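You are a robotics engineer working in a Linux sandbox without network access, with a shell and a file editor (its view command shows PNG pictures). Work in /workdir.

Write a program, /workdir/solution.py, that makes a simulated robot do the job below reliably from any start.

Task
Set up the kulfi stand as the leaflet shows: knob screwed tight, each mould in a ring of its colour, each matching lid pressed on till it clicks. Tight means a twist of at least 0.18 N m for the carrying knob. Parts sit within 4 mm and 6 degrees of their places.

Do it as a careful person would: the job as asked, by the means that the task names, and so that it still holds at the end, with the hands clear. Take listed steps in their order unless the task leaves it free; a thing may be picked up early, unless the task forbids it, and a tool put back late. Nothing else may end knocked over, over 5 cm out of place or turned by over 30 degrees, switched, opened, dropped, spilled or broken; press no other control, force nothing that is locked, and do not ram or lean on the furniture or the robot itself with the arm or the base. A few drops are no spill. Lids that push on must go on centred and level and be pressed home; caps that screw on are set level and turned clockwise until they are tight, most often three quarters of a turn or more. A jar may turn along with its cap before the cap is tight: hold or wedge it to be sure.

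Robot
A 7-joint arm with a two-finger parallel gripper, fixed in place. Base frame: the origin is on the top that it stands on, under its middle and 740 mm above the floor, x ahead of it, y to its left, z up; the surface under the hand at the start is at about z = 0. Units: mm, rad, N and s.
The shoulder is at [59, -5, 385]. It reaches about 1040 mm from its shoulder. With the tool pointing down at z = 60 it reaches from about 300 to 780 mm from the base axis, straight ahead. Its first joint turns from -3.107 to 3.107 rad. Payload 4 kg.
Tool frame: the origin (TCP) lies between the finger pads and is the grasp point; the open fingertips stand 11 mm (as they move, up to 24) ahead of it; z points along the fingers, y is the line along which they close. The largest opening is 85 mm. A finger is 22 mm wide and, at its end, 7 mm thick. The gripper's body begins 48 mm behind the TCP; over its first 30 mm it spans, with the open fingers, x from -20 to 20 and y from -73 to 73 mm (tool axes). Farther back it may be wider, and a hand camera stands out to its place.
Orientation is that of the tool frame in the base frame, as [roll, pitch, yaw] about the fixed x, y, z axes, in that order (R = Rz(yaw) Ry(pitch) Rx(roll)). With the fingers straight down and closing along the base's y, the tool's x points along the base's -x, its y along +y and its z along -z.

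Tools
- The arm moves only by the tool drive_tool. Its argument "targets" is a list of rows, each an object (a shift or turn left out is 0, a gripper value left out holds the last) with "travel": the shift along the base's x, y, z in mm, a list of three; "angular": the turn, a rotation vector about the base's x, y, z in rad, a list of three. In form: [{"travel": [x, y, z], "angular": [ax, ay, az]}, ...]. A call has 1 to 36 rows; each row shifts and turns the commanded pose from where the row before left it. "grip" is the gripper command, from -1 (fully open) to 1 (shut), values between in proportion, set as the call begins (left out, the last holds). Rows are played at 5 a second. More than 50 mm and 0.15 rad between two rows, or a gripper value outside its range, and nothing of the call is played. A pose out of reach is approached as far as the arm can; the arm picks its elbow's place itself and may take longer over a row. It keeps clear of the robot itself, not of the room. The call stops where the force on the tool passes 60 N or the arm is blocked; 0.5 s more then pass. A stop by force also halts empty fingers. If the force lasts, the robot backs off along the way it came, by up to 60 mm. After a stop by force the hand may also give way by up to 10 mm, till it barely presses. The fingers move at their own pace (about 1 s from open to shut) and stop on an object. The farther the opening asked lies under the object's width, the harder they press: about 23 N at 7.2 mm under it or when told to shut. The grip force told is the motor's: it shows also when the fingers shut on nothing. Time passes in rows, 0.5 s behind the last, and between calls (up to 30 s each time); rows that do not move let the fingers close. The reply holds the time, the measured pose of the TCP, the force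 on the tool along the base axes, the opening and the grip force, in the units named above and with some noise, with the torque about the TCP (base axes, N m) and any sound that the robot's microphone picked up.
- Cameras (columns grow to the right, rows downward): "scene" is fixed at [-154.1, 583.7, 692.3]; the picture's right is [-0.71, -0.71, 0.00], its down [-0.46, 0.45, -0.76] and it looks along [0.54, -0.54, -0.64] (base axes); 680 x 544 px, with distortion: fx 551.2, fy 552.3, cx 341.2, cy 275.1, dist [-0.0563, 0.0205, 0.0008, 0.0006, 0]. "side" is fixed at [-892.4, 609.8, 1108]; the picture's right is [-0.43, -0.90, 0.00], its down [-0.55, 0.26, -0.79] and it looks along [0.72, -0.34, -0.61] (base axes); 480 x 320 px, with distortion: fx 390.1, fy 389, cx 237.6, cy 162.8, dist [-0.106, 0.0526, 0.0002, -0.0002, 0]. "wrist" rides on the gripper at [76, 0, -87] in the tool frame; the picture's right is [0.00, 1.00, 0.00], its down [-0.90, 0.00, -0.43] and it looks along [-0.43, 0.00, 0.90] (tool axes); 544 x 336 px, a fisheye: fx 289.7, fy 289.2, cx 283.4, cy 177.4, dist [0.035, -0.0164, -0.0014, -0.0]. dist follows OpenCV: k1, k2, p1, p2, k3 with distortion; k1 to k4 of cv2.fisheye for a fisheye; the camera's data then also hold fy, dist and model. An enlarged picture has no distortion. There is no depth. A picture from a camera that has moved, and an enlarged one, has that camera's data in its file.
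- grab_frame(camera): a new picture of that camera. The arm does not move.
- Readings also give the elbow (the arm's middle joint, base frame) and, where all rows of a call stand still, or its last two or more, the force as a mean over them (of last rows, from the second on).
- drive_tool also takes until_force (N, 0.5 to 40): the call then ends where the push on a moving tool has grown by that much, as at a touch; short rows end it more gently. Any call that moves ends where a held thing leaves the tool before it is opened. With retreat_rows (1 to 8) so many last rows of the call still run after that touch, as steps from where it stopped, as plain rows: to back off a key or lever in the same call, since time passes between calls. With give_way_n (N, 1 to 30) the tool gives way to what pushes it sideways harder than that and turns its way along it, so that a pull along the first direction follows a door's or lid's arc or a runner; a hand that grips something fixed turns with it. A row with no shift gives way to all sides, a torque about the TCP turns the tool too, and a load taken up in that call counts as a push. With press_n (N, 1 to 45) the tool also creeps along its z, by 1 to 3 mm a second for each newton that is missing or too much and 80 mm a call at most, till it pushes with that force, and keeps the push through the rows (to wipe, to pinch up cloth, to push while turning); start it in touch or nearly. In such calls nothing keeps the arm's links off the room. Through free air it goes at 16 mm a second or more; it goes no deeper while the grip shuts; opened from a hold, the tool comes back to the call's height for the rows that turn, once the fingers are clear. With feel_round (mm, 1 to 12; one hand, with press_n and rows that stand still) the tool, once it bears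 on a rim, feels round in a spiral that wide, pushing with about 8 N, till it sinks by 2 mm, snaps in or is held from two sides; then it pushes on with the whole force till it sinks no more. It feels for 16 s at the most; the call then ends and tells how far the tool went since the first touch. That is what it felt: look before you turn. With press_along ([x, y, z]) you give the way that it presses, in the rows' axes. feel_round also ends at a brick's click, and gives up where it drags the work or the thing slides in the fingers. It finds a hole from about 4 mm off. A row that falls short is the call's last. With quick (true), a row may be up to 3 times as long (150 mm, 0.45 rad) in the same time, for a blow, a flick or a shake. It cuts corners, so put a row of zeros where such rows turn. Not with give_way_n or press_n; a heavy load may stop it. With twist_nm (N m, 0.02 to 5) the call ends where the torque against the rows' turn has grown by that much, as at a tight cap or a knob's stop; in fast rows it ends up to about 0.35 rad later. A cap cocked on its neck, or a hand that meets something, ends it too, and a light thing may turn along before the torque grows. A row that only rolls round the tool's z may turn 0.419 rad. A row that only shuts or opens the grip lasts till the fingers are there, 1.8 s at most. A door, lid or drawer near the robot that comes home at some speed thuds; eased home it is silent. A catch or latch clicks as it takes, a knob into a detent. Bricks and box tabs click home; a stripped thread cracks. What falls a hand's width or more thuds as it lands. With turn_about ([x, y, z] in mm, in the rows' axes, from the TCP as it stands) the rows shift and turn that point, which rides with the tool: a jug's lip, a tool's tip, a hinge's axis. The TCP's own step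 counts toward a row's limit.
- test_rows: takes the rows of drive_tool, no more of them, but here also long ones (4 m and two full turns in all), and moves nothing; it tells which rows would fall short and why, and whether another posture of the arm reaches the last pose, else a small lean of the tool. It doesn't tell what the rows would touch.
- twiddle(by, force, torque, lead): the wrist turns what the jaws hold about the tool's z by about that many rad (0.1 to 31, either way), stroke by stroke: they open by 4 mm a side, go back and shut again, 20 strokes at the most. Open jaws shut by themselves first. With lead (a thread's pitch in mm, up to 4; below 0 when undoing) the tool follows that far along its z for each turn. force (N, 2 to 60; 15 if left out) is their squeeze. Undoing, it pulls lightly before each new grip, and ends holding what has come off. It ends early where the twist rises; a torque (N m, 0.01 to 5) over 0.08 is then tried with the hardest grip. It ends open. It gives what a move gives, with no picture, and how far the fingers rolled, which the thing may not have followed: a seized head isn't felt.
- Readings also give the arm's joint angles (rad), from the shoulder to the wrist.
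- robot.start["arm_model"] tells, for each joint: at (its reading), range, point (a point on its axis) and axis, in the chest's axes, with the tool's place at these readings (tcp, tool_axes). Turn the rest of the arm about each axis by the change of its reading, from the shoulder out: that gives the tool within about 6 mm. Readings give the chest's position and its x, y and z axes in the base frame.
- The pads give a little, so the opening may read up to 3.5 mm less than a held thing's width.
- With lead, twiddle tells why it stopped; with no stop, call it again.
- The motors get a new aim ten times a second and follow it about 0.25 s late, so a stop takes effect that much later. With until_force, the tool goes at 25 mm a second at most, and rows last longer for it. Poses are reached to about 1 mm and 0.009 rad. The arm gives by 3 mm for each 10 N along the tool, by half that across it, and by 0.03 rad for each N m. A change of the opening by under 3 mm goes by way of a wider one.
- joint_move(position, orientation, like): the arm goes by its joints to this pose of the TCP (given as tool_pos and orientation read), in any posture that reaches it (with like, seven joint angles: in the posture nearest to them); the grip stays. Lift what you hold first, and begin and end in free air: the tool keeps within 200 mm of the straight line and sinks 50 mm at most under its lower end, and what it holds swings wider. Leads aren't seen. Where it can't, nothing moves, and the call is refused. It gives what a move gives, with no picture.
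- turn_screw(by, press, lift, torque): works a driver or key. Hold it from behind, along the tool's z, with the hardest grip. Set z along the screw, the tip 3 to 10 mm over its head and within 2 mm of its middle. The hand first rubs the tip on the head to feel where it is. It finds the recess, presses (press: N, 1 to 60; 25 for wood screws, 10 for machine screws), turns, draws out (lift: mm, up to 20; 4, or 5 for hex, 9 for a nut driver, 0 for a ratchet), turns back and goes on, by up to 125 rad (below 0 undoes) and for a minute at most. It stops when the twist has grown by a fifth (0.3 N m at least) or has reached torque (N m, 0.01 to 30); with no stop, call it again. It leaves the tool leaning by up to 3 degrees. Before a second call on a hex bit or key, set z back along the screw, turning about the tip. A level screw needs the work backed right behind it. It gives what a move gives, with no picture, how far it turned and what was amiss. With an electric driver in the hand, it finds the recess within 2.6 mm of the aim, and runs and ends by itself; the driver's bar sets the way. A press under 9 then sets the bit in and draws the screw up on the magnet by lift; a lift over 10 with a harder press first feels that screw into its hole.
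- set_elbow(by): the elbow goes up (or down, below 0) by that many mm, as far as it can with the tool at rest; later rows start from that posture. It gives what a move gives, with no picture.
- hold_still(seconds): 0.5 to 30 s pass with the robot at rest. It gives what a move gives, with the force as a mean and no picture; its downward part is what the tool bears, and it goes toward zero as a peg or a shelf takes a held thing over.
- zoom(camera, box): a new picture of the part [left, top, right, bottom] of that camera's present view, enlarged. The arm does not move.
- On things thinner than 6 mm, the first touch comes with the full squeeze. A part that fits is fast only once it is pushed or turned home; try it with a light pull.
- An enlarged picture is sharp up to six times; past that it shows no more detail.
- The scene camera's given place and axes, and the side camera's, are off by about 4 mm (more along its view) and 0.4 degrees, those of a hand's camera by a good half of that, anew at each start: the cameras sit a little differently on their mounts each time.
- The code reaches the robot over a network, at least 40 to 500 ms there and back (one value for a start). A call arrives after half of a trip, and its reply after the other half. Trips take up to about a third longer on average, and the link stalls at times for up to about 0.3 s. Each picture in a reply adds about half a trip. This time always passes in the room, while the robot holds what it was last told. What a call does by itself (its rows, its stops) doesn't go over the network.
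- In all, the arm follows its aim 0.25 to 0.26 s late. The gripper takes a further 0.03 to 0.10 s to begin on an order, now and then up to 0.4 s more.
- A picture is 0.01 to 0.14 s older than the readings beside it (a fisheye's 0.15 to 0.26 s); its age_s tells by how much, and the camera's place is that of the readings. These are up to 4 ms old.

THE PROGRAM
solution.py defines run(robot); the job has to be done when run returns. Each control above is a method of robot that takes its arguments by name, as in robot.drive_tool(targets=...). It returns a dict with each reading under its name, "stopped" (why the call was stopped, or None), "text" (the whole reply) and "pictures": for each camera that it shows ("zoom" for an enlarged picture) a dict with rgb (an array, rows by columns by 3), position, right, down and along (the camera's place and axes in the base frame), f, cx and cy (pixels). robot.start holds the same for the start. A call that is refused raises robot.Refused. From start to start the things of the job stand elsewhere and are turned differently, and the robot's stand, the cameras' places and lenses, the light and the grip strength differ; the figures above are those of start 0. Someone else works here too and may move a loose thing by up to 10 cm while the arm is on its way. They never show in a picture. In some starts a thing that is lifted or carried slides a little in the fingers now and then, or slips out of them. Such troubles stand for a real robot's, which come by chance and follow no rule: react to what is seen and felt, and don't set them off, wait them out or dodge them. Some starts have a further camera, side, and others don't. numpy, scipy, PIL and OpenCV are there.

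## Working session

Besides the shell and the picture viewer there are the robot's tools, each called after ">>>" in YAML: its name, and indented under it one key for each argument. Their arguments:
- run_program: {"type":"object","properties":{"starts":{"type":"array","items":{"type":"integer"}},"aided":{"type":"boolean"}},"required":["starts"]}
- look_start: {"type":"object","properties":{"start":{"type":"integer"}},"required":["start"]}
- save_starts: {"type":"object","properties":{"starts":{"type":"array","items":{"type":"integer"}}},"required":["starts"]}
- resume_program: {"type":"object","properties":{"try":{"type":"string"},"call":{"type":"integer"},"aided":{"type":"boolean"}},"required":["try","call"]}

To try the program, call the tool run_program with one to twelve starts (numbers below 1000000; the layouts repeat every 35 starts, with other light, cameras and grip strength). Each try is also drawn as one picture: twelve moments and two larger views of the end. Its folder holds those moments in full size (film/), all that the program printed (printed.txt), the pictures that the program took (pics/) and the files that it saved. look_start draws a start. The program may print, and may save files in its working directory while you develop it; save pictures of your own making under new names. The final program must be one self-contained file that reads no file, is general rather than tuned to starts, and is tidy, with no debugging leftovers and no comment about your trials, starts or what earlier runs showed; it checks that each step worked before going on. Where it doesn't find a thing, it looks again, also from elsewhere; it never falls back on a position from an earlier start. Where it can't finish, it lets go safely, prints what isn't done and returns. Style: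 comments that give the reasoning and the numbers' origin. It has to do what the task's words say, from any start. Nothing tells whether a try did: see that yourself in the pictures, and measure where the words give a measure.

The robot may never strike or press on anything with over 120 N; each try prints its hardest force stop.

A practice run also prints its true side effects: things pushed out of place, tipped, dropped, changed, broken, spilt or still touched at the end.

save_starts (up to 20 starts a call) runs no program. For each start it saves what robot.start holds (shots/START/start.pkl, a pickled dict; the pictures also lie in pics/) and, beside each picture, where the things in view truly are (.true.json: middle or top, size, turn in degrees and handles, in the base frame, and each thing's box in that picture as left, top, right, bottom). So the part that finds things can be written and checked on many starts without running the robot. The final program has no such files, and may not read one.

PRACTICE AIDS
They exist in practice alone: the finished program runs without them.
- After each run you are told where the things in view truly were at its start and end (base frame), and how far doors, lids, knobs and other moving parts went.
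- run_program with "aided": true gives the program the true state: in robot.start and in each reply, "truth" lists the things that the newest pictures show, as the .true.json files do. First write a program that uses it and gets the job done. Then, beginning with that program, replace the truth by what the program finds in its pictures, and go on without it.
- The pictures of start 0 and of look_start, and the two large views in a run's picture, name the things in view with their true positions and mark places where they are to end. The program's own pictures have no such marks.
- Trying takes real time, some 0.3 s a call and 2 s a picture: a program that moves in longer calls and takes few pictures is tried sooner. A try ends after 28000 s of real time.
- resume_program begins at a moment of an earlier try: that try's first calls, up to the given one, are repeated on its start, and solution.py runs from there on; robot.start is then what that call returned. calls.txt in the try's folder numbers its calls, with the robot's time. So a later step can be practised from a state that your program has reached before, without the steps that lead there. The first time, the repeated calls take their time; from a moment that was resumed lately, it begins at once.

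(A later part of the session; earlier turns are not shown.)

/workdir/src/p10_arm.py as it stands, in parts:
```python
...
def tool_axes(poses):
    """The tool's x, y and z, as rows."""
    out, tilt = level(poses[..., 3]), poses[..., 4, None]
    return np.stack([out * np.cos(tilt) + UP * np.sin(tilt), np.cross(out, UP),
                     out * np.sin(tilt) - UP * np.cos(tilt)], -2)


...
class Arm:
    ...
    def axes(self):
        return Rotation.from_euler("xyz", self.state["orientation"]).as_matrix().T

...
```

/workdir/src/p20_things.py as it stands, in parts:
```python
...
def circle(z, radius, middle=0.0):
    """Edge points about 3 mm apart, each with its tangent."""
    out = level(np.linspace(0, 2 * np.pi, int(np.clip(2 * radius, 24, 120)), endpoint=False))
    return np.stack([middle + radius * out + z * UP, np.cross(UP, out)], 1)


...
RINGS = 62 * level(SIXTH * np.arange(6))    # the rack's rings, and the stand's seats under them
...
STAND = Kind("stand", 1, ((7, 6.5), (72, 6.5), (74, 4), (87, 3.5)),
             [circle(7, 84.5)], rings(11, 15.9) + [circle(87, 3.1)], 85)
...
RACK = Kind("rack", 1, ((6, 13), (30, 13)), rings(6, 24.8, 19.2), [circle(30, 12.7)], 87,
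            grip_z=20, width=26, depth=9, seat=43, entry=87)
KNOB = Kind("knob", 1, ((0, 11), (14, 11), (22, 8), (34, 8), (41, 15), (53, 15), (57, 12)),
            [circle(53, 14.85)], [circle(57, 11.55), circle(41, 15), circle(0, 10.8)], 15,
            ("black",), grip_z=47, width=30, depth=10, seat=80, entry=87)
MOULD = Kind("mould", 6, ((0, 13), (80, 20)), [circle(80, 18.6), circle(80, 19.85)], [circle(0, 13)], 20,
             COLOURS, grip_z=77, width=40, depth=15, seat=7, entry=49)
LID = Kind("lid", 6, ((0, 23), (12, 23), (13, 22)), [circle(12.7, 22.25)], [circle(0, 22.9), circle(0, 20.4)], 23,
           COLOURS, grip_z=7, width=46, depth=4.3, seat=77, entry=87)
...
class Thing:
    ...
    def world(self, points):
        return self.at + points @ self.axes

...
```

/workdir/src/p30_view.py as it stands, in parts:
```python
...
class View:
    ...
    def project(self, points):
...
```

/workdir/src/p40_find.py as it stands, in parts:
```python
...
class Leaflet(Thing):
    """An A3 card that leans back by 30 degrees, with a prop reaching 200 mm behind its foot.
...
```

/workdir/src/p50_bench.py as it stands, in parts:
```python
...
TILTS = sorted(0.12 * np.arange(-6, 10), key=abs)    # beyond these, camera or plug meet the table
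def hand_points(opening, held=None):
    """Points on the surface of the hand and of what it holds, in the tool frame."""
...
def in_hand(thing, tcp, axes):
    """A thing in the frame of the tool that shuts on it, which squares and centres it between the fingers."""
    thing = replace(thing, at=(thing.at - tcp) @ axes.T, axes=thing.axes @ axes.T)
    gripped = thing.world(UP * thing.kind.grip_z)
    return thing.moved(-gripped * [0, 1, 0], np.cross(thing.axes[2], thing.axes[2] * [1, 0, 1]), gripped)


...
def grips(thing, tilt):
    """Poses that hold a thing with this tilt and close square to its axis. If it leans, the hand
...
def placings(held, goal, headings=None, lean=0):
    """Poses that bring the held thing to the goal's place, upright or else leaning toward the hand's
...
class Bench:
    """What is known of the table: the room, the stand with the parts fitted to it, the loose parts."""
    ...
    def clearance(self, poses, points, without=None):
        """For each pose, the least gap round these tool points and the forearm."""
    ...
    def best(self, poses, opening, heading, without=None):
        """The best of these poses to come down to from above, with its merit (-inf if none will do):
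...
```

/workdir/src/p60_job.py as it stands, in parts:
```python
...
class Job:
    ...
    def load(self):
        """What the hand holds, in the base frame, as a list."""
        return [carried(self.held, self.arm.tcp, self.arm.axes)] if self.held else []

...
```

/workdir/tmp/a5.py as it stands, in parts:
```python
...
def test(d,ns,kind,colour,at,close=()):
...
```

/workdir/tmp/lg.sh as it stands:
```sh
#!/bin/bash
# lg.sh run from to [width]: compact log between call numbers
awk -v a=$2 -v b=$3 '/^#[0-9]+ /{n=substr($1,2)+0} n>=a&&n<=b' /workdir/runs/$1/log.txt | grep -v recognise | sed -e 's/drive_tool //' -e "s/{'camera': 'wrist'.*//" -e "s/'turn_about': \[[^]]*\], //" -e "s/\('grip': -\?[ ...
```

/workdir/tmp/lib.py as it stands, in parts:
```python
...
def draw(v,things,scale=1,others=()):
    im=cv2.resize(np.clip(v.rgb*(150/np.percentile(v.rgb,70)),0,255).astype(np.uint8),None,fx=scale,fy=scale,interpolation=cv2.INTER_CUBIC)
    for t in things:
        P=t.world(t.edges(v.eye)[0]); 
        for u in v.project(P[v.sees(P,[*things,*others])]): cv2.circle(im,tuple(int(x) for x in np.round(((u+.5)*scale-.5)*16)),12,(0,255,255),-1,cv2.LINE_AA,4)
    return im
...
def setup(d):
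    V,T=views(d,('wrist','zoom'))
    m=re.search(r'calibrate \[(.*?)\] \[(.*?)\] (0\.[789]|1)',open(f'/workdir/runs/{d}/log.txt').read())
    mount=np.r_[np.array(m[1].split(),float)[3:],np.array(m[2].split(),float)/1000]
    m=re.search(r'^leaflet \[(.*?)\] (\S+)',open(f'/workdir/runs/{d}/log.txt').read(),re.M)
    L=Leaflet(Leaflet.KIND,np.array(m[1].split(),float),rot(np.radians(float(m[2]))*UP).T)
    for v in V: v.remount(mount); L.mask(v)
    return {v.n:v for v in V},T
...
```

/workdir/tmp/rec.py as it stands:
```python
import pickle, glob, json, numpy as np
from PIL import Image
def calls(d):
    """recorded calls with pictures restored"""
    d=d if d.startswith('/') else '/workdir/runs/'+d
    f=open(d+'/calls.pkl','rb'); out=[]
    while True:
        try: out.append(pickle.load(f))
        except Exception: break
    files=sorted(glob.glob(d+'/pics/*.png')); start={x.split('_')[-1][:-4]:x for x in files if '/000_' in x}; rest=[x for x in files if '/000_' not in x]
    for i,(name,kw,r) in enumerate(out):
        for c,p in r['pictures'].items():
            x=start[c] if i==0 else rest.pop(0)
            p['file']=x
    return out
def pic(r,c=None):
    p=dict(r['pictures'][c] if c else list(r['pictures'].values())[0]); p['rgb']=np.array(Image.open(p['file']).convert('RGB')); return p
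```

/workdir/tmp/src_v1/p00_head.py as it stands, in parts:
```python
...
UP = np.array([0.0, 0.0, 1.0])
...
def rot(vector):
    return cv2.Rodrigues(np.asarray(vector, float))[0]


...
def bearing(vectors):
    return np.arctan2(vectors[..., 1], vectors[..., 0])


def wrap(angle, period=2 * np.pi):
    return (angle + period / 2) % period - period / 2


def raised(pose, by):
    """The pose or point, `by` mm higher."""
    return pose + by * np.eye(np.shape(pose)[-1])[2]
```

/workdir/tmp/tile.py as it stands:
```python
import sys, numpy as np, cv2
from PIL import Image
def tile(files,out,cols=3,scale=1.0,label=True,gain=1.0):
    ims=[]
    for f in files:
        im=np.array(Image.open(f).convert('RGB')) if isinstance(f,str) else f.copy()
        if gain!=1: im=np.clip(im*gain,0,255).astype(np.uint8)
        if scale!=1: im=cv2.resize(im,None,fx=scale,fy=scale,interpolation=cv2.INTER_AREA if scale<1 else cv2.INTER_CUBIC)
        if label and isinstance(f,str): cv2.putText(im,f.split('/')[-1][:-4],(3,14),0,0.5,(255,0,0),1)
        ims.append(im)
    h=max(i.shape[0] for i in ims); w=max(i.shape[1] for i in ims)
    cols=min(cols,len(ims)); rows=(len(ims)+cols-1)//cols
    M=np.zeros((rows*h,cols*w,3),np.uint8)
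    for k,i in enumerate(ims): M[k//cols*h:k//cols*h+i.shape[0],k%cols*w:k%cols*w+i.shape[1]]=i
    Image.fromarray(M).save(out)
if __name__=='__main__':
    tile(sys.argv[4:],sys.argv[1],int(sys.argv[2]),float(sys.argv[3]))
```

```bash
cd /workdir; python3 - <<'E'
import json,glob,numpy as np
rows=[]
for s in range(35):
    T={}
    for f in glob.glob(f'shots/{s}/pics/*.true.json'):
        d=json.load(open(f))
        d=d if isinstance(d,list) else d.get('things',d)
        for t in d:
            c=t.get('centre') or t.get('middle')
            if c: T[(t['name'],round(c[0]),round(c[1]))]=c
    P=np.array(list(T.values()))[:,:2]-[60,0]; names=[k[0] for k in T]
    b=np.degrees(np.arctan2(P[:,1],P[:,0])); r=np.hypot(*P.T)
    st=[i for i,n in enumerate(names) if 'stand' in n]
    print(s,len(T),'bear %d(%s r%d)..%d(%s r%d)'%(b.min(),names[b.argmin()][-5:],r[b.argmin()],b.max(),names[b.argmax()][-5:],r[b.argmax()]),'r %d..%d'%(r.min(),r.max()),'stand',[(int(b[i]),int(r[i])) for i in st])
E
tmp/lg.sh 021_start10 70 118 210
```

```text
0 16 bear -41(d lid r417)..63( rack r237) r 144..691 stand [(10, 306)]
1 16 bear -36(d lid r391)..33( rack r242) r 242..740 stand [(-5, 366)]
2 16 bear -38(d lid r498)..46( knob r379) r 199..789 stand [(-9, 364)]
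3 16 bear -47(mould r412)..33( rack r342) r 295..693 stand [(-22, 295)]
4 16 bear -53(mould r512)..18( knob r339) r 235..772 stand [(-22, 403)]
5 16 bear -38(mould r303)..50( rack r229) r 229..658 stand [(3, 336)]
6 16 bear -46(d lid r367)..26( rack r246) r 246..706 stand [(-16, 344)]
7 16 bear -39(mould r375)..28( tube r407) r 270..767 stand [(-12, 381)]
8 16 bear -46(d lid r517)..34( rack r210) r 210..752 stand [(-8, 339)]
9 16 bear -46(d lid r537)..28( rack r221) r 221..750 stand [(-9, 390)]
10 16 bear -6(d lid r432)..104( rack r270) r 241..688 stand [(49, 241)]
11 16 bear -41(d lid r487)..24( rack r249) r 249..811 stand [(-11, 390)]
12 16 bear 6(d lid r512)..70( knob r431) r 316..844 stand [(36, 501)]
13 16 bear -60(mould r290)..42( rack r256) r 169..751 stand [(-13, 293)]
14 16 bear -43(mould r478)..32( rack r327) r 327..765 stand [(-3, 405)]
15 16 bear 7(mould r545)..78( rack r293) r 266..829 stand [(44, 427)]
16 16 bear -42(d lid r477)..26( rack r240) r 240..782 stand [(-5, 416)]
17 16 bear -37(d lid r667)..23( rack r210) r 210..805 stand [(-8, 434)]
18 16 bear -41(mould r513)..50( knob r392) r 223..759 stand [(3, 336)]
19 16 bear -47(d lid r502)..25( rack r283) r 283..771 stand [(-8, 414)]
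20 16 bear -39(d lid r493)..23( rack r345) r 345..810 stand [(-11, 440)]
21 16 bear -40(d lid r694)..24( rack r282) r 282..854 stand [(-9, 459)]
22 16 bear -42(d lid r586)..21( rack r330) r 330..867 stand [(-10, 450)]
23 16 bear -53(d lid r629)..20( rack r253) r 253..707 stand [(-45, 339)]
24 16 bear -44(d lid r534)..20( rack r222) r 222..802 stand [(-8, 397)]
25 16 bear -44(d lid r379)..29( rack r285) r 282..755 stand [(-12, 381)]
26 16 bear -41(d lid r484)..24( rack r382) r 365..847 stand [(-11, 449)]
27 16 bear -51( tube r350)..17( rack r266) r 266..758 stand [(-22, 413)]
28 16 bear -44(d lid r277)..32( rack r289) r 176..768 stand [(-7, 347)]
29 16 bear -55(d lid r321)..37( rack r188) r 188..652 stand [(-12, 322)]
30 16 bear -41(mould r587)..25( knob r445) r 266..802 stand [(-10, 450)]
31 16 bear -50(d lid r494)..21( rack r187) r 187..845 stand [(-7, 410)]
32 16 bear -51(d lid r539)..53( rack r284) r 267..719 stand [(-20, 267)]
33 16 bear -43(mould r359)..27( rack r228) r 228..721 stand [(-12, 381)]
34 16 bear -93(d lid r339)..0( rack r235) r 232..682 stand [(-48, 351)]
#70 zoom 
   stand [220.44 189.23   0.  ] -1.7 0.77 truth [-0.6, 0.2, -0.5, -0.7]
   fitted rack [ 0.12 -0.5  -1.18] [-0. -0.] 0.87 err [-0.4, -0.2, -1.2, 0.3]
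   done rack clicked False truth ([-0.4, -0.2, -1.2, 0.3], {centre: [221.0, 189.0, 58.0], yaw: -2.0, tilt: 0, foot_top_z: [43.0, 73.0]})
#71 {grip: -0.12, n: 1, } t 137.9 [221.2, 190.4, 162.7] F [0.5, -0.2, 0.5] Mz -0.01 w 48.3  
pick black knob [ 21.99 384.32   0.  ] merit 27.4 [ 21.99 384.32  60.71   1.8    0.  ]
#72 {n: 10, d: [-199.2, 193.9, -37.7]} t 140.6 [21.0, 381.7, 124.4] F [0.4, 0.0, -0.3] Mz 0.01 w 48.3  
#73 grab_frame 
   seen black knob [ 21.59 383.47   0.  ] shift 0.9 err [-0.4, 0.5, -0.5]
   seen yellow lid [239.1  357.11   0.  ] shift 2.6 err [-1.9, 1.1, -0.5]
#74 {until_force: 6, n: 4, d: [0.6, 1.8, -38.0]} t 143.3 [21.7, 385.4, 87.2] F [0.5, 0.3, -0.3] Mz 0.01 w 48.3  
#75 {n: 1, d: [-0.1, -1.4, -0.5]} t 144.1 [21.1, 384.3, 85.9] F [-0.1, 0.0, 0.1] Mz -0.01 w 48.3  
#76 {until_force: 6, n: 2, d: [0.5, -0.8, -25.2]} t 145.9 [21.7, 382.6, 59.6] F [0.3, 0.3, -0.3] Mz 0.01 w 48.3  
#77 {grip: 1.0, n: 1, } t 147.2 [21.9, 382.6, 59.7] F [0.7, 0.3, -0.5] Mz 0.04 w 0.2  
TROUBLE the black knob is not between the fingers
#78 {grip: 0.80, n: 1, } t 148.2 [21.9, 382.6, 59.7] F [-1.0, 0.5, -0.2] Mz -0.02 w 8.1  
#79 {until_force: 10, n: 4, d: [0.0, 0.0, 100.0]} t 152.8 [21.2, 383.5, 161.6] F [-0.1, 0.7, -1.0] Mz 0.01 w 8.1  
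#80 {n: 11, d: [199.2, -194.3, 88.4]} t 155.6 [221.9, 189.7, 248.5] F [0.0, -1.2, 0.4] Mz -0.02 w 8.1  
#81 set_elbow {by: 300} t 158.3 [221.9, 189.9, 248.4] F [-1.1, -0.3, -0.1] Mz 0.04 w 8.1  {out of reach, approached as far as the arm can: row 1}
#82 grab_frame 
#83 {n: 18, d: [-1.5, -0.7, -38.4]} t 162.6 [219.8, 188.8, 210.3] F [-0.7, -0.3, 0.4] Mz -0.03 w 8.1  
#84 grab_frame 
#85 {n: 18, d: [0.6, 0.4, 19.7]} t 166.9 [220.2, 188.1, 229.7] F [-1.0, -0.2, -0.6] Mz -0.02 w 8.1  
#86 grab_frame 
   stand [220.67 189.51   0.  ] -1.8 0.64 truth [-0.3, 0.5, -0.5, -0.8]
#87 {grip: -1.0, n: 1, } t 169.0 [220.1, 188.1, 229.6] F [-0.1, 0.1, -0.1] Mz 0.02 w 85.3  
#88 {n: 10, d: [-198.5, 195.4, 30.4]} t 171.6 [22.0, 381.3, 259.9] F [0.6, 0.0, -0.4] Mz 0.03 w 85.3  
#89 grab_frame 
#90 {n: 18, d: [-0.4, 2.2, -39.9]} t 175.9 [21.1, 385.1, 220.6] F [0.5, -0.2, 0.4] Mz 0.01 w 85.3  
#91 grab_frame 
#92 {n: 18, d: [0.5, -1.6, 19.4]} t 180.1 [22.2, 384.8, 239.0] F [-0.1, 0.4, 0.1] Mz -0.02 w 85.3  
#93 set_elbow {by: 300} t 182.7 [22.1, 384.8, 239.0] F [0.1, -0.4, -1.1] Mz -0.01 w 85.3  {out of reach, approached as far as the arm can: row 1}
#94 grab_frame 
     stained [(array([58., 95., 58.]), 1.01), (array([ 28., 155., 100.]), 1.01), (array([58., 95., 58.]), 1.01), (array([ 28., 155., 100.]), 1.01), (array([28., 92., 58.]), 1.01), (array([ 28., 155., 100.]), 1.
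     guesses [(array([  7., 151., 102.]), array([ 0.9, -0.5, -0.1]), 0.25, -27), (array([ 27., 153., 102.]), array([0.9, 0.5, 0.2]), 0.16, -63), (array([  7., 154., 104.]), array([ 0.3, -0.9, -0. ]), 0.13, -66)
search black knob [ 21.59 383.47   0.  ] -> None
#95 {n: 6, d: [66.5, 4.1, 91.0]} t 185.9 [88.4, 389.5, 330.5] F [0.1, 0.3, 0.7] Mz 0.01 w 85.3  
#96 grab_frame 
#97 {n: 7, d: [165.2, -51.0, -0.5]} t 188.0 [252.9, 338.9, 330.2] F [0.5, 0.2, -0.3] Mz 0.04 w 85.3  
#98 grab_frame 
#99 {n: 7, d: [127.8, -117.0, -0.2]} t 190.1 [380.5, 220.4, 329.9] F [0.1, -0.2, 0.7] Mz 0.02 w 85.3  
#100 grab_frame 
#101 {n: 7, d: [64.6, -158.6, 0.1]} t 192.1 [445.9, 62.0, 331.1] F [-1.1, 0.3, 0.0] Mz -0.01 w 85.3  
#102 grab_frame 
#103 {n: 7, d: [-11.9, -172.4, -1.1]} t 194.2 [433.2, -109.0, 328.7] F [0.0, -0.9, 0.6] Mz 0.0 w 85.3  
#104 grab_frame 
#105 {n: 29, d: [16.0, 84.1, 1.3]} t 200.8 [450.5, -26.7, 328.5] F [-0.1, 0.0, 0.1] Mz -0.03 w 85.3  
#106 set_elbow {by: 300} t 203.1 [450.7, -26.8, 328.7] F [-0.2, 0.6, -0.2] Mz 0.0 w 85.3  {out of reach, approached as far as the arm can: row 1}
#107 grab_frame 
#108 {n: 7, d: [-28.8, 172.2, 1.3]} t 205.2 [424.9, 145.4, 332.1] F [0.1, 0.4, 0.5] Mz 0.01 w 85.3  
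#109 grab_frame 
#110 {n: 7, d: [-101.2, 141.9, -2.1]} t 207.3 [319.8, 288.0, 331.4] F [0.6, 0.2, -0.5] Mz 0.01 w 85.3  
#111 grab_frame 
#112 {n: 7, d: [-145.9, 85.0, -1.4]} t 209.4 [174.6, 370.4, 327.1] F [-0.4, -0.1, -0.3] Mz 0.0 w 85.3  
#113 grab_frame 
     stained [(array([  7.,  94., 100.]), 1.02), (array([-53., 157.,  58.]), 1.01), (array([ -5., 115.,  58.]), 1.01), (array([-26., 103.,  58.]), 1.01), (array([-32., 103.,  15.]), 1.01), (array([-59., 127.,  
     guesses [(array([-91., 126.,  11.]), array([-0.9,  0.5, -0.1]), 0.54, 28), (array([-53., 155.,  61.]), array([0.5, 0.9, 0. ]), 0.46, 19), (array([-54., 155.,  56.]), array([ 0.8, -0.5,  0.1]), 0.48, 22), (
search black knob [ 21.59 383.47   0.  ] -> (array([-91.41, 125.96,  11.24]), array([-0.88,  0.47, -0.13]), np.float64(0.5376344086021505), ([-28.4, -239.0, -17.8], {centre: [-63.0, 365.0, 29.0], yaw: 174.0, ti
#114 {n: 18, d: [-353.0, -172.1, -56.8]} t 218.5 [-178.2, 209.0, 331.5] F [0.1, 0.3, -0.9] Mz -0.01 w 85.3  {out of reach, approached as far as the arm can: "row 13 (row 13: the arm would meet the robots body; 
TROUBLE out of reach, approached as far as the arm can
#115 {until_force: 10, n: 1, d: [0.0, 0.0, 1.0]} t 219.4 [-177.5, 209.3, 331.2] F [-0.5, 0.2, -0.4] Mz 0.01 w 85.3  
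#116 {n: 18, d: [-66.3, 58.5, -31.2]} t 223.6 [-241.8, 264.9, 298.9] F [0.7, 0.7, -0.3] Mz -0.03 w 85.3  
#117 set_elbow {by: 300} t 224.5 [-241.9, 264.9, 299.0] F [-1.0, 0.2, 0.3] Mz 0.01 w 85.3  {out of reach, approached as far as the arm can: row 1}
TROUBLE it found no way there; nothing moved
#118 {until_force: 10, n: 1, d: [0.0, 0.0, 1.0]} t 225.3 [-241.9, 264.9, 299.0] F [0.3, 0.0, -0.4] Mz -0.01 w 85.3  
```

```bash
cd /workdir; cat tmp/a5.py; cat tmp/lib.py; cat tmp/ed.py
```

```text
from lib import *
import lib
lib.log=print
def test(d,ns,kind,colour,at,close=()):
    V,T=setup(d); W=[V[n] for n in ns]
    tr={}
    for v in W:
        for t in v.truth: tr[(t['name'],tuple(np.round(np.array(t['centre'])/10)))]=t
    O=things(tr.values()); at=np.array(at,float)
    me=min((o for o in O if o.kind is kind),key=lambda o:norm(o.middle-at)); O.remove(me)
    t=time.time()
    P=Plan(W,at[:2]-330,at[:2]+330,2) if len(ns)<5 else Plan(W,*TABLE,2)
    f,s=find_strayed(P,Thing(kind,at,colour=colour),O)
    print(d,kind.name,'true',me.middle,'->',f and (f.middle,f.axes[2]),s,'%.1fs'%(time.time()-t))
if __name__=='__main__':
    test('021_start34',[47,49,51],SPACER,'white',[294,-266,136])
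    test('021_start34',range(59,76,2),SPACER,'white',[294,-266,136])
import sys,glob,pickle,time; sys.path.insert(0,'/workdir/tmp')
from rec import calls,pic
from tile import tile
def log(*a): pass
for _f in sorted(glob.glob('/workdir/src/p*.py')): exec(compile(open(_f).read(),_f,'exec'))
np.set_printoptions(precision=2,suppress=True,linewidth=190)
NAME={'kulfi stand':STAND,'spacer tube':SPACER,'ring rack':RACK,'carrying knob':KNOB,'kulfi mould':MOULD,'mould lid':LID}
def views(d,kinds=('wrist',),mount=np.zeros(6)):
    C=calls(d); out=[]; st=C[0][2]
    for i,(n,k,r) in enumerate(C):
        if 'tool_pos' in r: st=r
        if i and r['pictures'] and k.get('camera')=='wrist' and list(r['pictures'])[0] in kinds:
            p=pic(r); v=View(p,mount,(np.array(st['tool_pos']),Rotation.from_euler('xyz',st['orientation']).as_matrix().T,st['opening'])); v.rgb=p['rgb']; v.n=i; v.truth=r.get('truth'); out.append(v)
    return out,C[0][2].get('truth')
def draw(v,things,scale=1,others=()):
    im=cv2.resize(np.clip(v.rgb*(150/np.percentile(v.rgb,70)),0,255).astype(np.uint8),None,fx=scale,fy=scale,interpolation=cv2.INTER_CUBIC)
    for t in things:
        P=t.world(t.edges(v.eye)[0]); 
        for u in v.project(P[v.sees(P,[*things,*others])]): cv2.circle(im,tuple(int(x) for x in np.round(((u+.5)*scale-.5)*16)),12,(0,255,255),-1,cv2.LINE_AA,4)
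    return im
import re
def setup(d):
    V,T=views(d,('wrist','zoom'))
    m=re.search(r'calibrate \[(.*?)\] \[(.*?)\] (0\.[789]|1)',open(f'/workdir/runs/{d}/log.txt').read())
    mount=np.r_[np.array(m[1].split(),float)[3:],np.array(m[2].split(),float)/1000]
    m=re.search(r'^leaflet \[(.*?)\] (\S+)',open(f'/workdir/runs/{d}/log.txt').read(),re.M)
    L=Leaflet(Leaflet.KIND,np.array(m[1].split(),float),rot(np.radians(float(m[2]))*UP).T)
    for v in V: v.remount(mount); L.mask(v)
    return {v.n:v for v in V},T
def things(T):
    out=[]
    for t in T:
        k=NAME[t['name']]; out.append(Thing(k,np.array(t['centre'])-UP*k.height/2,rot(np.radians(t['yaw'])*UP).T))
    return sorted(out,key=lambda t:t.kind is not STAND)
def edit(f,*pairs):
    f='/workdir/src/'+f
    s=open(f).read()
    for a,b in pairs:
        assert s.count(a)==1,(f,a,s.count(a))
        s=s.replace(a,b)
    open(f,'w').write(s)
```

```bash
cd /workdir; ls runs/021_start10/pics | tr '\n' ' '; tmp/lg.sh 021_start16 50 72 200
```

```text
000_scene.json 000_scene.png 000_side.json 000_side.png 000_wrist.json 000_wrist.png 007_wrist.json 007_wrist.png 009_wrist.json 009_wrist.png 011_wrist.json 011_wrist.png 014_wrist.json 014_wrist.png 016_wrist.json 016_wrist.png 019_wrist.json 019_wrist.png 021_wrist.json 021_wrist.png 023_wrist.json 023_wrist.png 026_wrist.json 026_wrist.png 029_wrist.json 029_wrist.png 030_zoom.json 030_zoom.png 032_wrist.json 032_wrist.png 033_zoom.json 033_zoom.png 036_wrist.json 036_wrist.png 037_zoom.json 037_zoom.png 041_wrist.json 041_wrist.png 050_zoom.json 050_zoom.png 063_zoom.json 063_zoom.png 067_wrist.json 067_wrist.png 074_zoom.json 074_zoom.png 086_zoom.json 086_zoom.png 090_wrist.json 090_wrist.png 101_wrist.json 101_wrist.png 103_wrist.json 103_wrist.png 106_wrist.json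 106_wrist.png 109_wrist.json 109_wrist.png 112_wrist.json 112_wrist.png 115_wrist.json 115_wrist.png 118_wrist.json 118_wrist.png 120_wrist.json 120_wrist.png 122_wrist.json 122_wrist.png 124_wrist.json 124_wrist.png 126_wrist.json 126_wrist.png 130_wrist.json 130_wrist.png 132_wrist.json 132_wrist.png 134_wrist.json 134_wrist.png 136_wrist.json 136_wrist.png #50 {n: 15, d: [-189.3, 146.2, -33.5]} t 134.4 [278.2, 103.6, 124.3] F [0.0, -0.2, 0.1] Mz -0.03 w 43.5  
#51 grab_frame 
   seen rack [276.27 106.74   0.  ] shift 2.7 err [0.3, 0.7, 0.0, 0.6]
#52 {until_force: 6, n: 5, d: [-0.2, 2.5, -70.2]} t 139.4 [279.5, 105.9, 53.7] F [-0.4, 0.2, 0.2] Mz 0.0 w 43.5  
#53 {n: 1, d: [-1.1, 0.2, 0.3]} t 140.5 [277.7, 106.6, 53.9] F [0.4, 0.0, 0.3] Mz 0.02 w 43.5  
#54 {until_force: 6, n: 1, d: [0.3, -0.5, -19.0]} t 142.2 [277.5, 106.0, 35.0] F [-0.5, -0.1, 0.0] Mz 0.02 w 43.5  
#55 {grip: 1.0, n: 1, } t 143.8 [277.8, 106.0, 34.8] F [0.3, 0.0, 0.0] Mz 0.01 w 0.2  
TROUBLE the rack is not between the fingers
#56 {grip: 0.80, n: 1, } t 145.1 [277.8, 106.0, 34.9] F [0.2, 0.8, 0.5] Mz 0.0 w 8.1  
#57 {until_force: 10, n: 4, d: [0.0, 0.0, 100.0]} t 150.0 [277.9, 106.7, 132.6] F [0.1, -0.2, -0.6] Mz 0.0 w 8.1  
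#58 {n: 16, d: [193.8, -144.0, 117.4]} t 154.1 [470.5, -36.9, 252.8] F [0.5, -0.7, 0.5] Mz 0.02 w 8.1  
#59 grab_frame 
#60 {n: 18, d: [1.2, -0.4, -42.8]} t 159.1 [472.3, -37.5, 208.7] F [-0.6, 0.0, 0.8] Mz 0.01 w 8.1  
#61 grab_frame 
#62 {n: 18, d: [-0.6, 0.2, 21.3]} t 164.2 [470.8, -37.5, 229.5] F [-0.1, 0.0, 0.7] Mz 0.0 w 8.1  
#63 grab_frame 
   stand [472.01 -37.02   0.  ] 16.6 0.71 truth [0.0, 1.0, -0.5, 0.6]
#64 {grip: -1.0, n: 1, } t 166.9 [470.9, -37.5, 229.6] F [0.8, 0.6, 0.1] Mz 0.03 w 85.2  
#65 {n: 9, d: [-194.6, 144.2, 30.4]} t 169.6 [278.9, 104.5, 258.1] F [-0.1, -0.2, 0.5] Mz 0.02 w 85.2  
#66 grab_frame 
#67 {n: 18, d: [-2.6, 2.2, -38.1]} t 174.7 [274.4, 108.4, 222.9] F [-0.3, 0.5, -0.6] Mz 0.01 w 85.2  
#68 grab_frame 
#69 {n: 18, d: [1.9, -1.7, 17.1]} t 179.7 [276.1, 106.6, 239.5] F [0.1, -0.6, 0.3] Mz 0.01 w 85.2  
#70 grab_frame 
```

```bash
cd /workdir/tmp; cat > a6.py <<'E'
from a5 import *
test('021_start10',[89,91,94],KNOB,'black',[22,383,0])
test('021_start10',[96,98,100,102,104,107,109,111,113],KNOB,'black',[22,383,0])
test('021_start16',[66,68,70],RACK,'',[276,106,0])
V,T=setup('021_start10')
ims=[]
for n in (89,91,94,96,113,111):
    v=V[n]; im=draw(v,[])
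    for lo,hi in (((-100,-150,55),(120,215,81)),((-80,120,80),(0,200,900)),((0,-60,80),(120,60,450))):
        c=np.array([[x,y,z] for x in (lo[0],hi[0]) for y in (lo[1],hi[1]) for z in (lo[2],hi[2])],float)
        P=np.concatenate([np.linspace(a,b,40) for a in c for b in c if (a!=b).sum()==1]); P=P[(P-v.eye)@v.axes[2]>10]
        for u in v.project(P): cv2.circle(im,tuple(int(x) for x in u),1,(255,0,0),-1)
    ims.append(im)
cv2.imwrite('o.png',np.vstack([np.hstack(ims[:3]),np.hstack(ims[3:])])[...,::-1])
E
python3 a6.py | cut -c1-400
```

```text
     stained [128. 157.  58.] 0.57 | [128. 157.  58.] 0.56 | [-76. 359.  28.] 0.51 | [-76. 359.  28.] 0.49 | [128. 157.  58.] 0.46 | [-62. 365.  28.] 0.46 | [174. 155.  15.] 0.42 | [-76. 359.  15.] 0.36 |
     guesses [-63. 365.  27.] [0. 0. 1.] 0.83 200 | [-63. 365.  27.] [0. 0. 1.] 0.83 200 | [-63. 365.  27.] [0. 0. 1.] 0.83 200 | [166. 173.  31.] [-0.2  0.9  0.2] 0.44 26 | [-75. 355.  16.] [ 0.5  0.8 -0.1] 0.38 19 |
021_start10 knob true [-63. 365.  29.] -> (array([-63.48, 365.42,  26.68]), array([0.02, 0.01, 1.  ])) 0.832089552238806 1.7s
     stained [ 62. 170.  28.] 0.49 | [ 62. 170.  15.] 0.43 | [ 62. 170.  15.] 0.41 | [ 62. 170.  15.] 0.39 | [ 62. 170.  15.] 0.38 | [-132. -386.   28.] 0.36 | [232. 192.  28.] 0.31 | [  30. -186.   15.] 0.28 |
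     guesses [230. 192.  28.] [ 0.1 -0.1 -1. ] 0.40 37 | [-130. -384.   26.] [-0.1  0.1 -1. ] 0.51 20 | [-132. -387.   18.] [-0.9 -0.4  0.3] 0.46 15 | [-131. -386.   28.] [ 0.1 -0.2  1. ] 0.48 15 | [-132. -388.   16.] [0.8 0.6 0. ] 0.28 -7 |
021_start10 knob true [-63. 365.  29.] -> (array([230.19, 191.89,  27.73]), array([ 0.12, -0.08, -0.99])) 0.4027777777777778 7.3s
     guesses [291. 169.  13.] [0. 0. 1.] 0.75 1048 | [218. 248.  12.] [-0.  0.  1.] 0.40 138 | [323. 272.  10.] [0. 0. 1.] 0.38 96 | [396. 193.  12.] [-0.  0.  1.] 0.35 37 | [ 609. -221.   13.] [-0.1  0.1  1. ] 0.27 -12 |
021_start16 rack true [291. 169.  15.] -> (array([291.16, 169.46,  12.85]), array([0.  , 0.01, 1.  ])) 0.7516457211250748 1.5s
```

View /workdir/tmp/o.png

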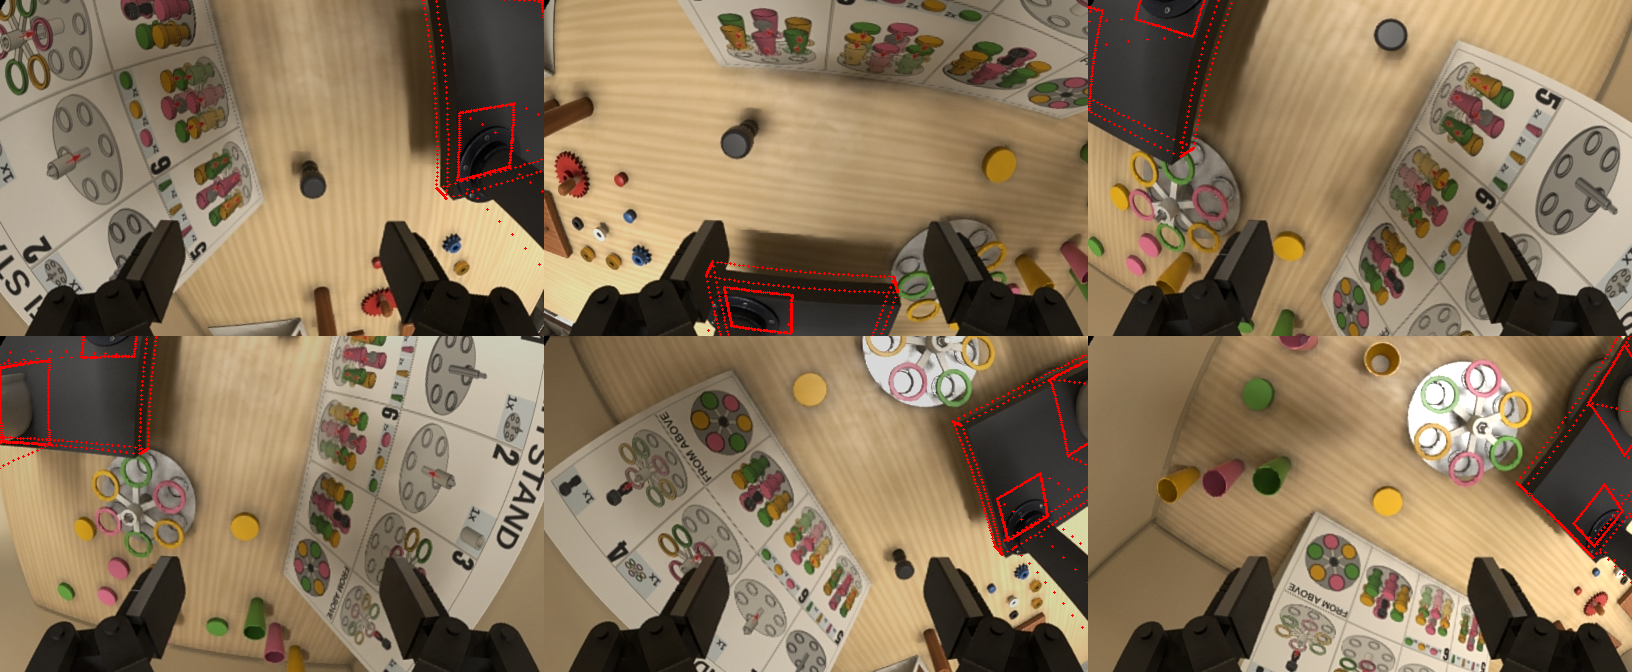

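```bash
cd /workdir; grep -n "^pick\|^place\|^leaflet\|^found\|^search\|close" runs/021_start13/log.txt | cut -c1-220 | tail -22; cat tmp/a3.py
```

```text
300:place yellow mould [362.19 -13.47   7.  ] merit 26.8 [362.2  -13.48  92.2   -1.22   0.  ]
321:pick green mould [ 203.59 -250.73    0.  ] merit 27.4 [ 203.59 -250.73   84.64   -1.18    0.  ]
336:place green mould [289.99 -93.47   7.  ] merit 22.3 [291.02 -93.73  92.4   -0.26  -0.  ]
357:pick pink mould [ 616.86 -110.59    0.  ] merit 22.7 [ 617.76 -110.76   84.59   -0.2    -0.12]
375:place pink mould [302.39 -33.41   7.  ] merit 14.0 [303.41 -34.2   91.2   -0.66  -0.12]
396:pick yellow mould [ 372.82 -453.74    0.  ] merit 25.6 [ 372.82 -453.74   84.64    0.34    0.  ]
407:place yellow mould [ 335.84 -134.55    7.  ] merit 18.4 [ 335.59 -135.83   92.      1.38    0.  ]
428:pick green mould [809.89 -43.63   0.  ] merit 18.0 [808.52 -42.45  84.42   2.43  -0.24]
441:place green mould [407.78 -54.48   7.  ] merit 13.5 [409.37 -53.87  92.6    0.37  -0.24]
458:pick yellow lid [ 415.29 -205.35    0.  ] merit 23.8 [ 415.29 -205.35   24.47   -0.52    0.  ]
470:place yellow lid [ 337.42 -134.37   77.  ] merit 15.7 [ 337.28 -135.09  101.6     1.38    0.  ]
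486:pick pink lid [ 317.74 -287.44    0.  ] merit 20.6 [ 319.53 -283.7    26.26    1.12   -0.24]
497:place pink lid [303.25 -32.84  77.  ] merit 14.4 [304.43 -28.5  103.1    1.31  -0.24]
513:pick yellow lid [ 539.6  -253.42    0.  ] merit 21.7 [ 540.07 -251.38   25.43    1.35   -0.12]
527:place yellow lid [360.23 -12.44  77.  ] merit 11.1 [362.25 -11.7  101.     0.35  -0.12]
547:pick green lid [ 468.67 -373.14    0.  ] merit 19.7 [ 469.12 -371.1    25.43    1.35   -0.12]
556:place green lid [406.27 -53.43  77.  ] merit 12.4 [407.91 -53.03 103.4    0.24  -0.13]
577:pick pink lid [ 643.05 -211.87    0.  ] merit 19.5 [ 636.99 -212.94   26.75    0.18    0.36]
607:search pink lid [ 644.78 -210.99    0.  ] -> (array([ 651.41, -271.55,    5.99]), array([-0.02,  0.03,  1.  ]), np.float64(0.7945205479452054), ([-0.6, 1.4, -1.0], {'centre': [652.0, -273.0, 7.0], 'yaw': 166.0, 'tilt
615:   close (array([ 651.4 , -271.86,    8.01]), array([ 0.01, -0.01,  1.  ]), np.float64(0.8046511627906977), ([-0.6, 1.1, 1.0], {'centre': [652.0, -273.0, 7.0], 'yaw': 166.0, 'tilt': 0, 'foot_top_z': [0.0, 13.0]}))
617:pick pink lid [ 652.   -272.09    0.  ] merit 10.9 [ 644.16 -263.64   26.12   -0.82    0.72]
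626:place pink lid [ 394.03 -114.15   77.  ] merit 10.6 [ 389.22 -123.84  103.5     1.11    0.72]
from lib import *
import lib,re
rows=[]
def lg(*a):
    if 'recognise' in str(a[0]): rows.append(a[1:])
lib.log=lg
for d in sys.argv[1:]:
    V,T=views(d)
    m=re.search(r'calibrate \[(.*?)\] \[(.*?)\] (0\.[789]|1)',open(f'/workdir/runs/{d}/log.txt').read())
    mount=np.r_[np.array(m[1].split(),float)[3:],np.array(m[2].split(),float)/1000]
    V=V[:12]
    room=Plan(V[:9],(-400,-1000),(1200,1000),4)
    L=find_leaflet(room)
    for v in V: L.mask(v); v.remount(mount)
    st=[t for t in T if t['name']=='kulfi stand'][0]
    stand=Thing(STAND,np.r_[st['centre'][:2],0])
    rows.clear()
    F=find_parts(Plan(V,(-200,-800),(1050,800),2),PARTS,[stand])
    tr=[]
    for r in rows:
        t=r[0]
        if t not in F: continue
        e=min(norm(np.array(q['centre'])-t.middle) for q in T if NAME[q['name']] is t.kind)
        if e>12: print(d,'FALSE',t,t.at,r[2],r[3],r[4],'dist',int(norm(t.at-stand.at)))
        else: tr.append((float(r[2]),r[4],t.kind.name,int(e),int(norm(t.at-stand.at))))
    print(d,len(tr),sorted(tr)[:3],[x for x in tr if x[1]<3],max(x[4] for x in tr))
```

```bash
cd /workdir; for r in 021_start22 021_start8 019_start2; do echo $r; grep  "^place.*lid" runs/$r/log.txt | cut -c1-120; done; cd tmp; cat > a7.py <<'E'
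from lib import *
L=Leaflet(Leaflet.KIND,np.array([2000.,0,0]))
for at in ([345,-69,0],[470,0,0]):
  st=Thing(STAND,np.array(at,float),rot(np.radians(-35)*UP).T)
  b=Bench(L,st)
  b.built+=[Thing(RACK,st.at+43*UP,st.axes),Thing(KNOB,st.at+73*UP)]+[Thing(MOULD,st.world(r)+7*UP) for r in RINGS]
  for k in (0,3):
    lids=[Thing(LID,st.world(r)+77*UP) for r in RINGS]; goal=lids.pop(k); base=list(b.built); b.built=base+lids
    for tilt in sorted(TILTS):
        lid=Thing(LID,np.array([500.,-200,0])); p=grips(lid,tilt)[0]; held=in_hand(lid,p[:3],tool_axes(p))
        P=placings(held,goal); g=np.min([b.clearance(raised(P,z),hand_points(54)) for z in (0,25,70)],0)
        m,pose=b.best(P,54,0)
        print(at,k,'%.2f'%tilt,'gap %.1f at %.0f'%(g.max(),np.degrees(wrap(P[g.argmax(),3]-bearing(goal.at-st.at)))),'merit %.1f'%m,pose)
    b.built=base
E
python3 a7.py | awk 'NR<=32'
```

```text
021_start22
place yellow lid [ 546.97 -130.15   77.  ] merit 16.4 [ 547.15 -130.33  100.8    -0.78   -0.  ]
place green lid [ 487.23 -145.88   77.  ] merit 13.5 [ 487.39 -145.7   101.5    -2.29   -0.01]
place yellow lid [461.36 -42.33  77.  ] merit 12.7 [459.79 -40.38 102.3    2.25  -0.12]
place pink lid [562.3  -70.38  77.  ] merit 12.7 [563.36 -66.58 102.7    1.3   -0.24]
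place pink lid [443.6  -99.51  77.  ] merit 14.1 [439.74 -92.93 104.2    2.1   -0.47]
place green lid [520.17 -26.8   77.  ] merit 13.8 [513.37 -22.33 104.     2.56  -0.47]
021_start8
place yellow lid [335.37 -67.36  77.  ] merit 13.7 [335.76 -67.24 100.8    0.28  -0.  ]
place green lid [438.   -96.07  77.  ] merit 15.4 [438.05 -96.12 101.6   -0.77   0.  ]
place pink lid [412.62   7.36  77.  ] merit 15.8 [412.71   7.7  101.3   -1.81  -0.  ]
place pink lid [ 379.32 -109.63   77.  ] merit 9.2 [ 374.95 -110.49  103.7     0.19    0.24]
place yellow lid [455.36 -36.25  77.  ] merit 12.5 [462.16 -35.08 103.6    0.17  -0.36]
place green lid [352.72  -7.73  77.  ] merit 12.9 [357.88   0.68 104.4    1.02  -0.61]
019_start2
[345, -69, 0] 0 -0.72 gap 7.1 at -5 merit 13.4 [ 405.53 -110.72  103.12   -0.56   -0.72]
[345, -69, 0] 0 -0.60 gap 6.4 at 78 merit 13.7 [ 404.13 -109.83  103.68   -0.56   -0.6 ]
[345, -69, 0] 0 -0.48 gap 6.1 at -72 merit 13.6 [ 393.39 -112.27  103.89   -1.87   -0.48]
[345, -69, 0] 0 -0.36 gap 4.0 at 3 merit 12.3 [ 400.99 -107.85  103.75   -0.56   -0.36]
[345, -69, 0] 0 -0.24 gap 3.3 at -65 merit 11.2 [ 395.08 -108.65  103.26   -1.74   -0.24]
[345, -69, 0] 0 -0.12 gap 0.9 at 3 merit -inf [ 393.75 -105.02  102.43   -2.92   -0.12]
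[345, -69, 0] 0 0.00 gap 0.1 at -57 merit -inf [ 395.79 -104.56  101.47   -2.92    0.  ]
[345, -69, 0] 0 0.12 gap -0.2 at 123 merit -inf [ 397.83 -104.1   102.43   -2.92    0.12]
[345, -69, 0] 0 0.24 gap 3.3 at 115 merit 11.5 [ 395.08 -108.65  103.26    1.4     0.24]
[345, -69, 0] 0 0.36 gap 3.3 at 115 merit 10.3 [ 394.74 -110.63  103.75    1.4     0.36]
[345, -69, 0] 0 0.48 gap 6.1 at 108 merit 14.0 [ 393.39 -112.27  103.89    1.27    0.48]
[345, -69, 0] 0 0.60 gap 6.4 at -102 merit 11.8 [403.04 -97.87 103.68  -2.4    0.6 ]
[345, -69, 0] 0 0.72 gap 6.7 at -102 merit 12.3 [ 390.96 -115.02  103.12    1.14    0.72]
[345, -69, 0] 0 0.84 gap 7.0 at 168 merit 11.0 [ 390.33 -116.37  102.22    1.14    0.84]
[345, -69, 0] 0 0.96 gap 7.1 at 168 merit 10.6 [ 388.14 -116.66  101.      1.01    0.96]
[345, -69, 0] 0 1.08 gap 7.2 at 168 merit -0.5 [ 385.92 -116.4    99.46    0.88    1.08]
[345, -69, 0] 3 -0.72 gap 6.9 at -11 merit 12.4 [298.74 -22.84 103.12   1.17  -0.72]
[345, -69, 0] 3 -0.60 gap 6.2 at -3 merit 12.8 [298.09 -24.37 103.68   1.17  -0.6 ]
[345, -69, 0] 3 -0.48 gap 5.8 at 72 merit 12.6 [296.39 -25.67 103.89   1.3   -0.48]
[345, -69, 0] 3 -0.36 gap 3.9 at -3 merit 8.8 [295.87 -27.51 103.75   1.3   -0.36]
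[345, -69, 0] 3 -0.24 gap 3.1 at 64 merit 4.2 [294.8  -29.33 103.26   1.43  -0.24]
[345, -69, 0] 3 -0.12 gap 0.8 at -3 merit -inf [294.46 -35.51 102.43  -1.45  -0.12]
[345, -69, 0] 3 0.00 gap -0.1 at 177 merit -inf None
[345, -69, 0] 3 0.12 gap 0.8 at 177 merit -inf [296.15 -32.66 102.43  -2.76   0.12]
[345, -69, 0] 3 0.24 gap 3.1 at -116 merit 4.0 [294.8  -29.33 103.26  -1.71   0.24]
[345, -69, 0] 3 0.36 gap 3.9 at 177 merit 8.4 [295.87 -27.51 103.75  -1.84   0.36]
[345, -69, 0] 3 0.48 gap 5.8 at -108 merit 12.3 [296.39 -25.67 103.89  -1.84   0.48]
[345, -69, 0] 3 0.60 gap 6.2 at 177 merit 12.2 [298.09 -24.37 103.68  -1.97   0.6 ]
[345, -69, 0] 3 0.72 gap 6.9 at 169 merit 11.1 [298.74 -22.84 103.12  -1.97   0.72]
[345, -69, 0] 3 0.84 gap 7.3 at 169 merit 8.0 [299.32 -21.47 102.22  -1.97   0.84]
[345, -69, 0] 3 0.96 gap 7.5 at 169 merit 6.9 [301.5  -21.12 101.    -2.11   0.96]
[345, -69, 0] 3 1.08 gap 7.7 at 169 merit -0.6 [286.36 -46.7   99.46   1.04   1.08]
```

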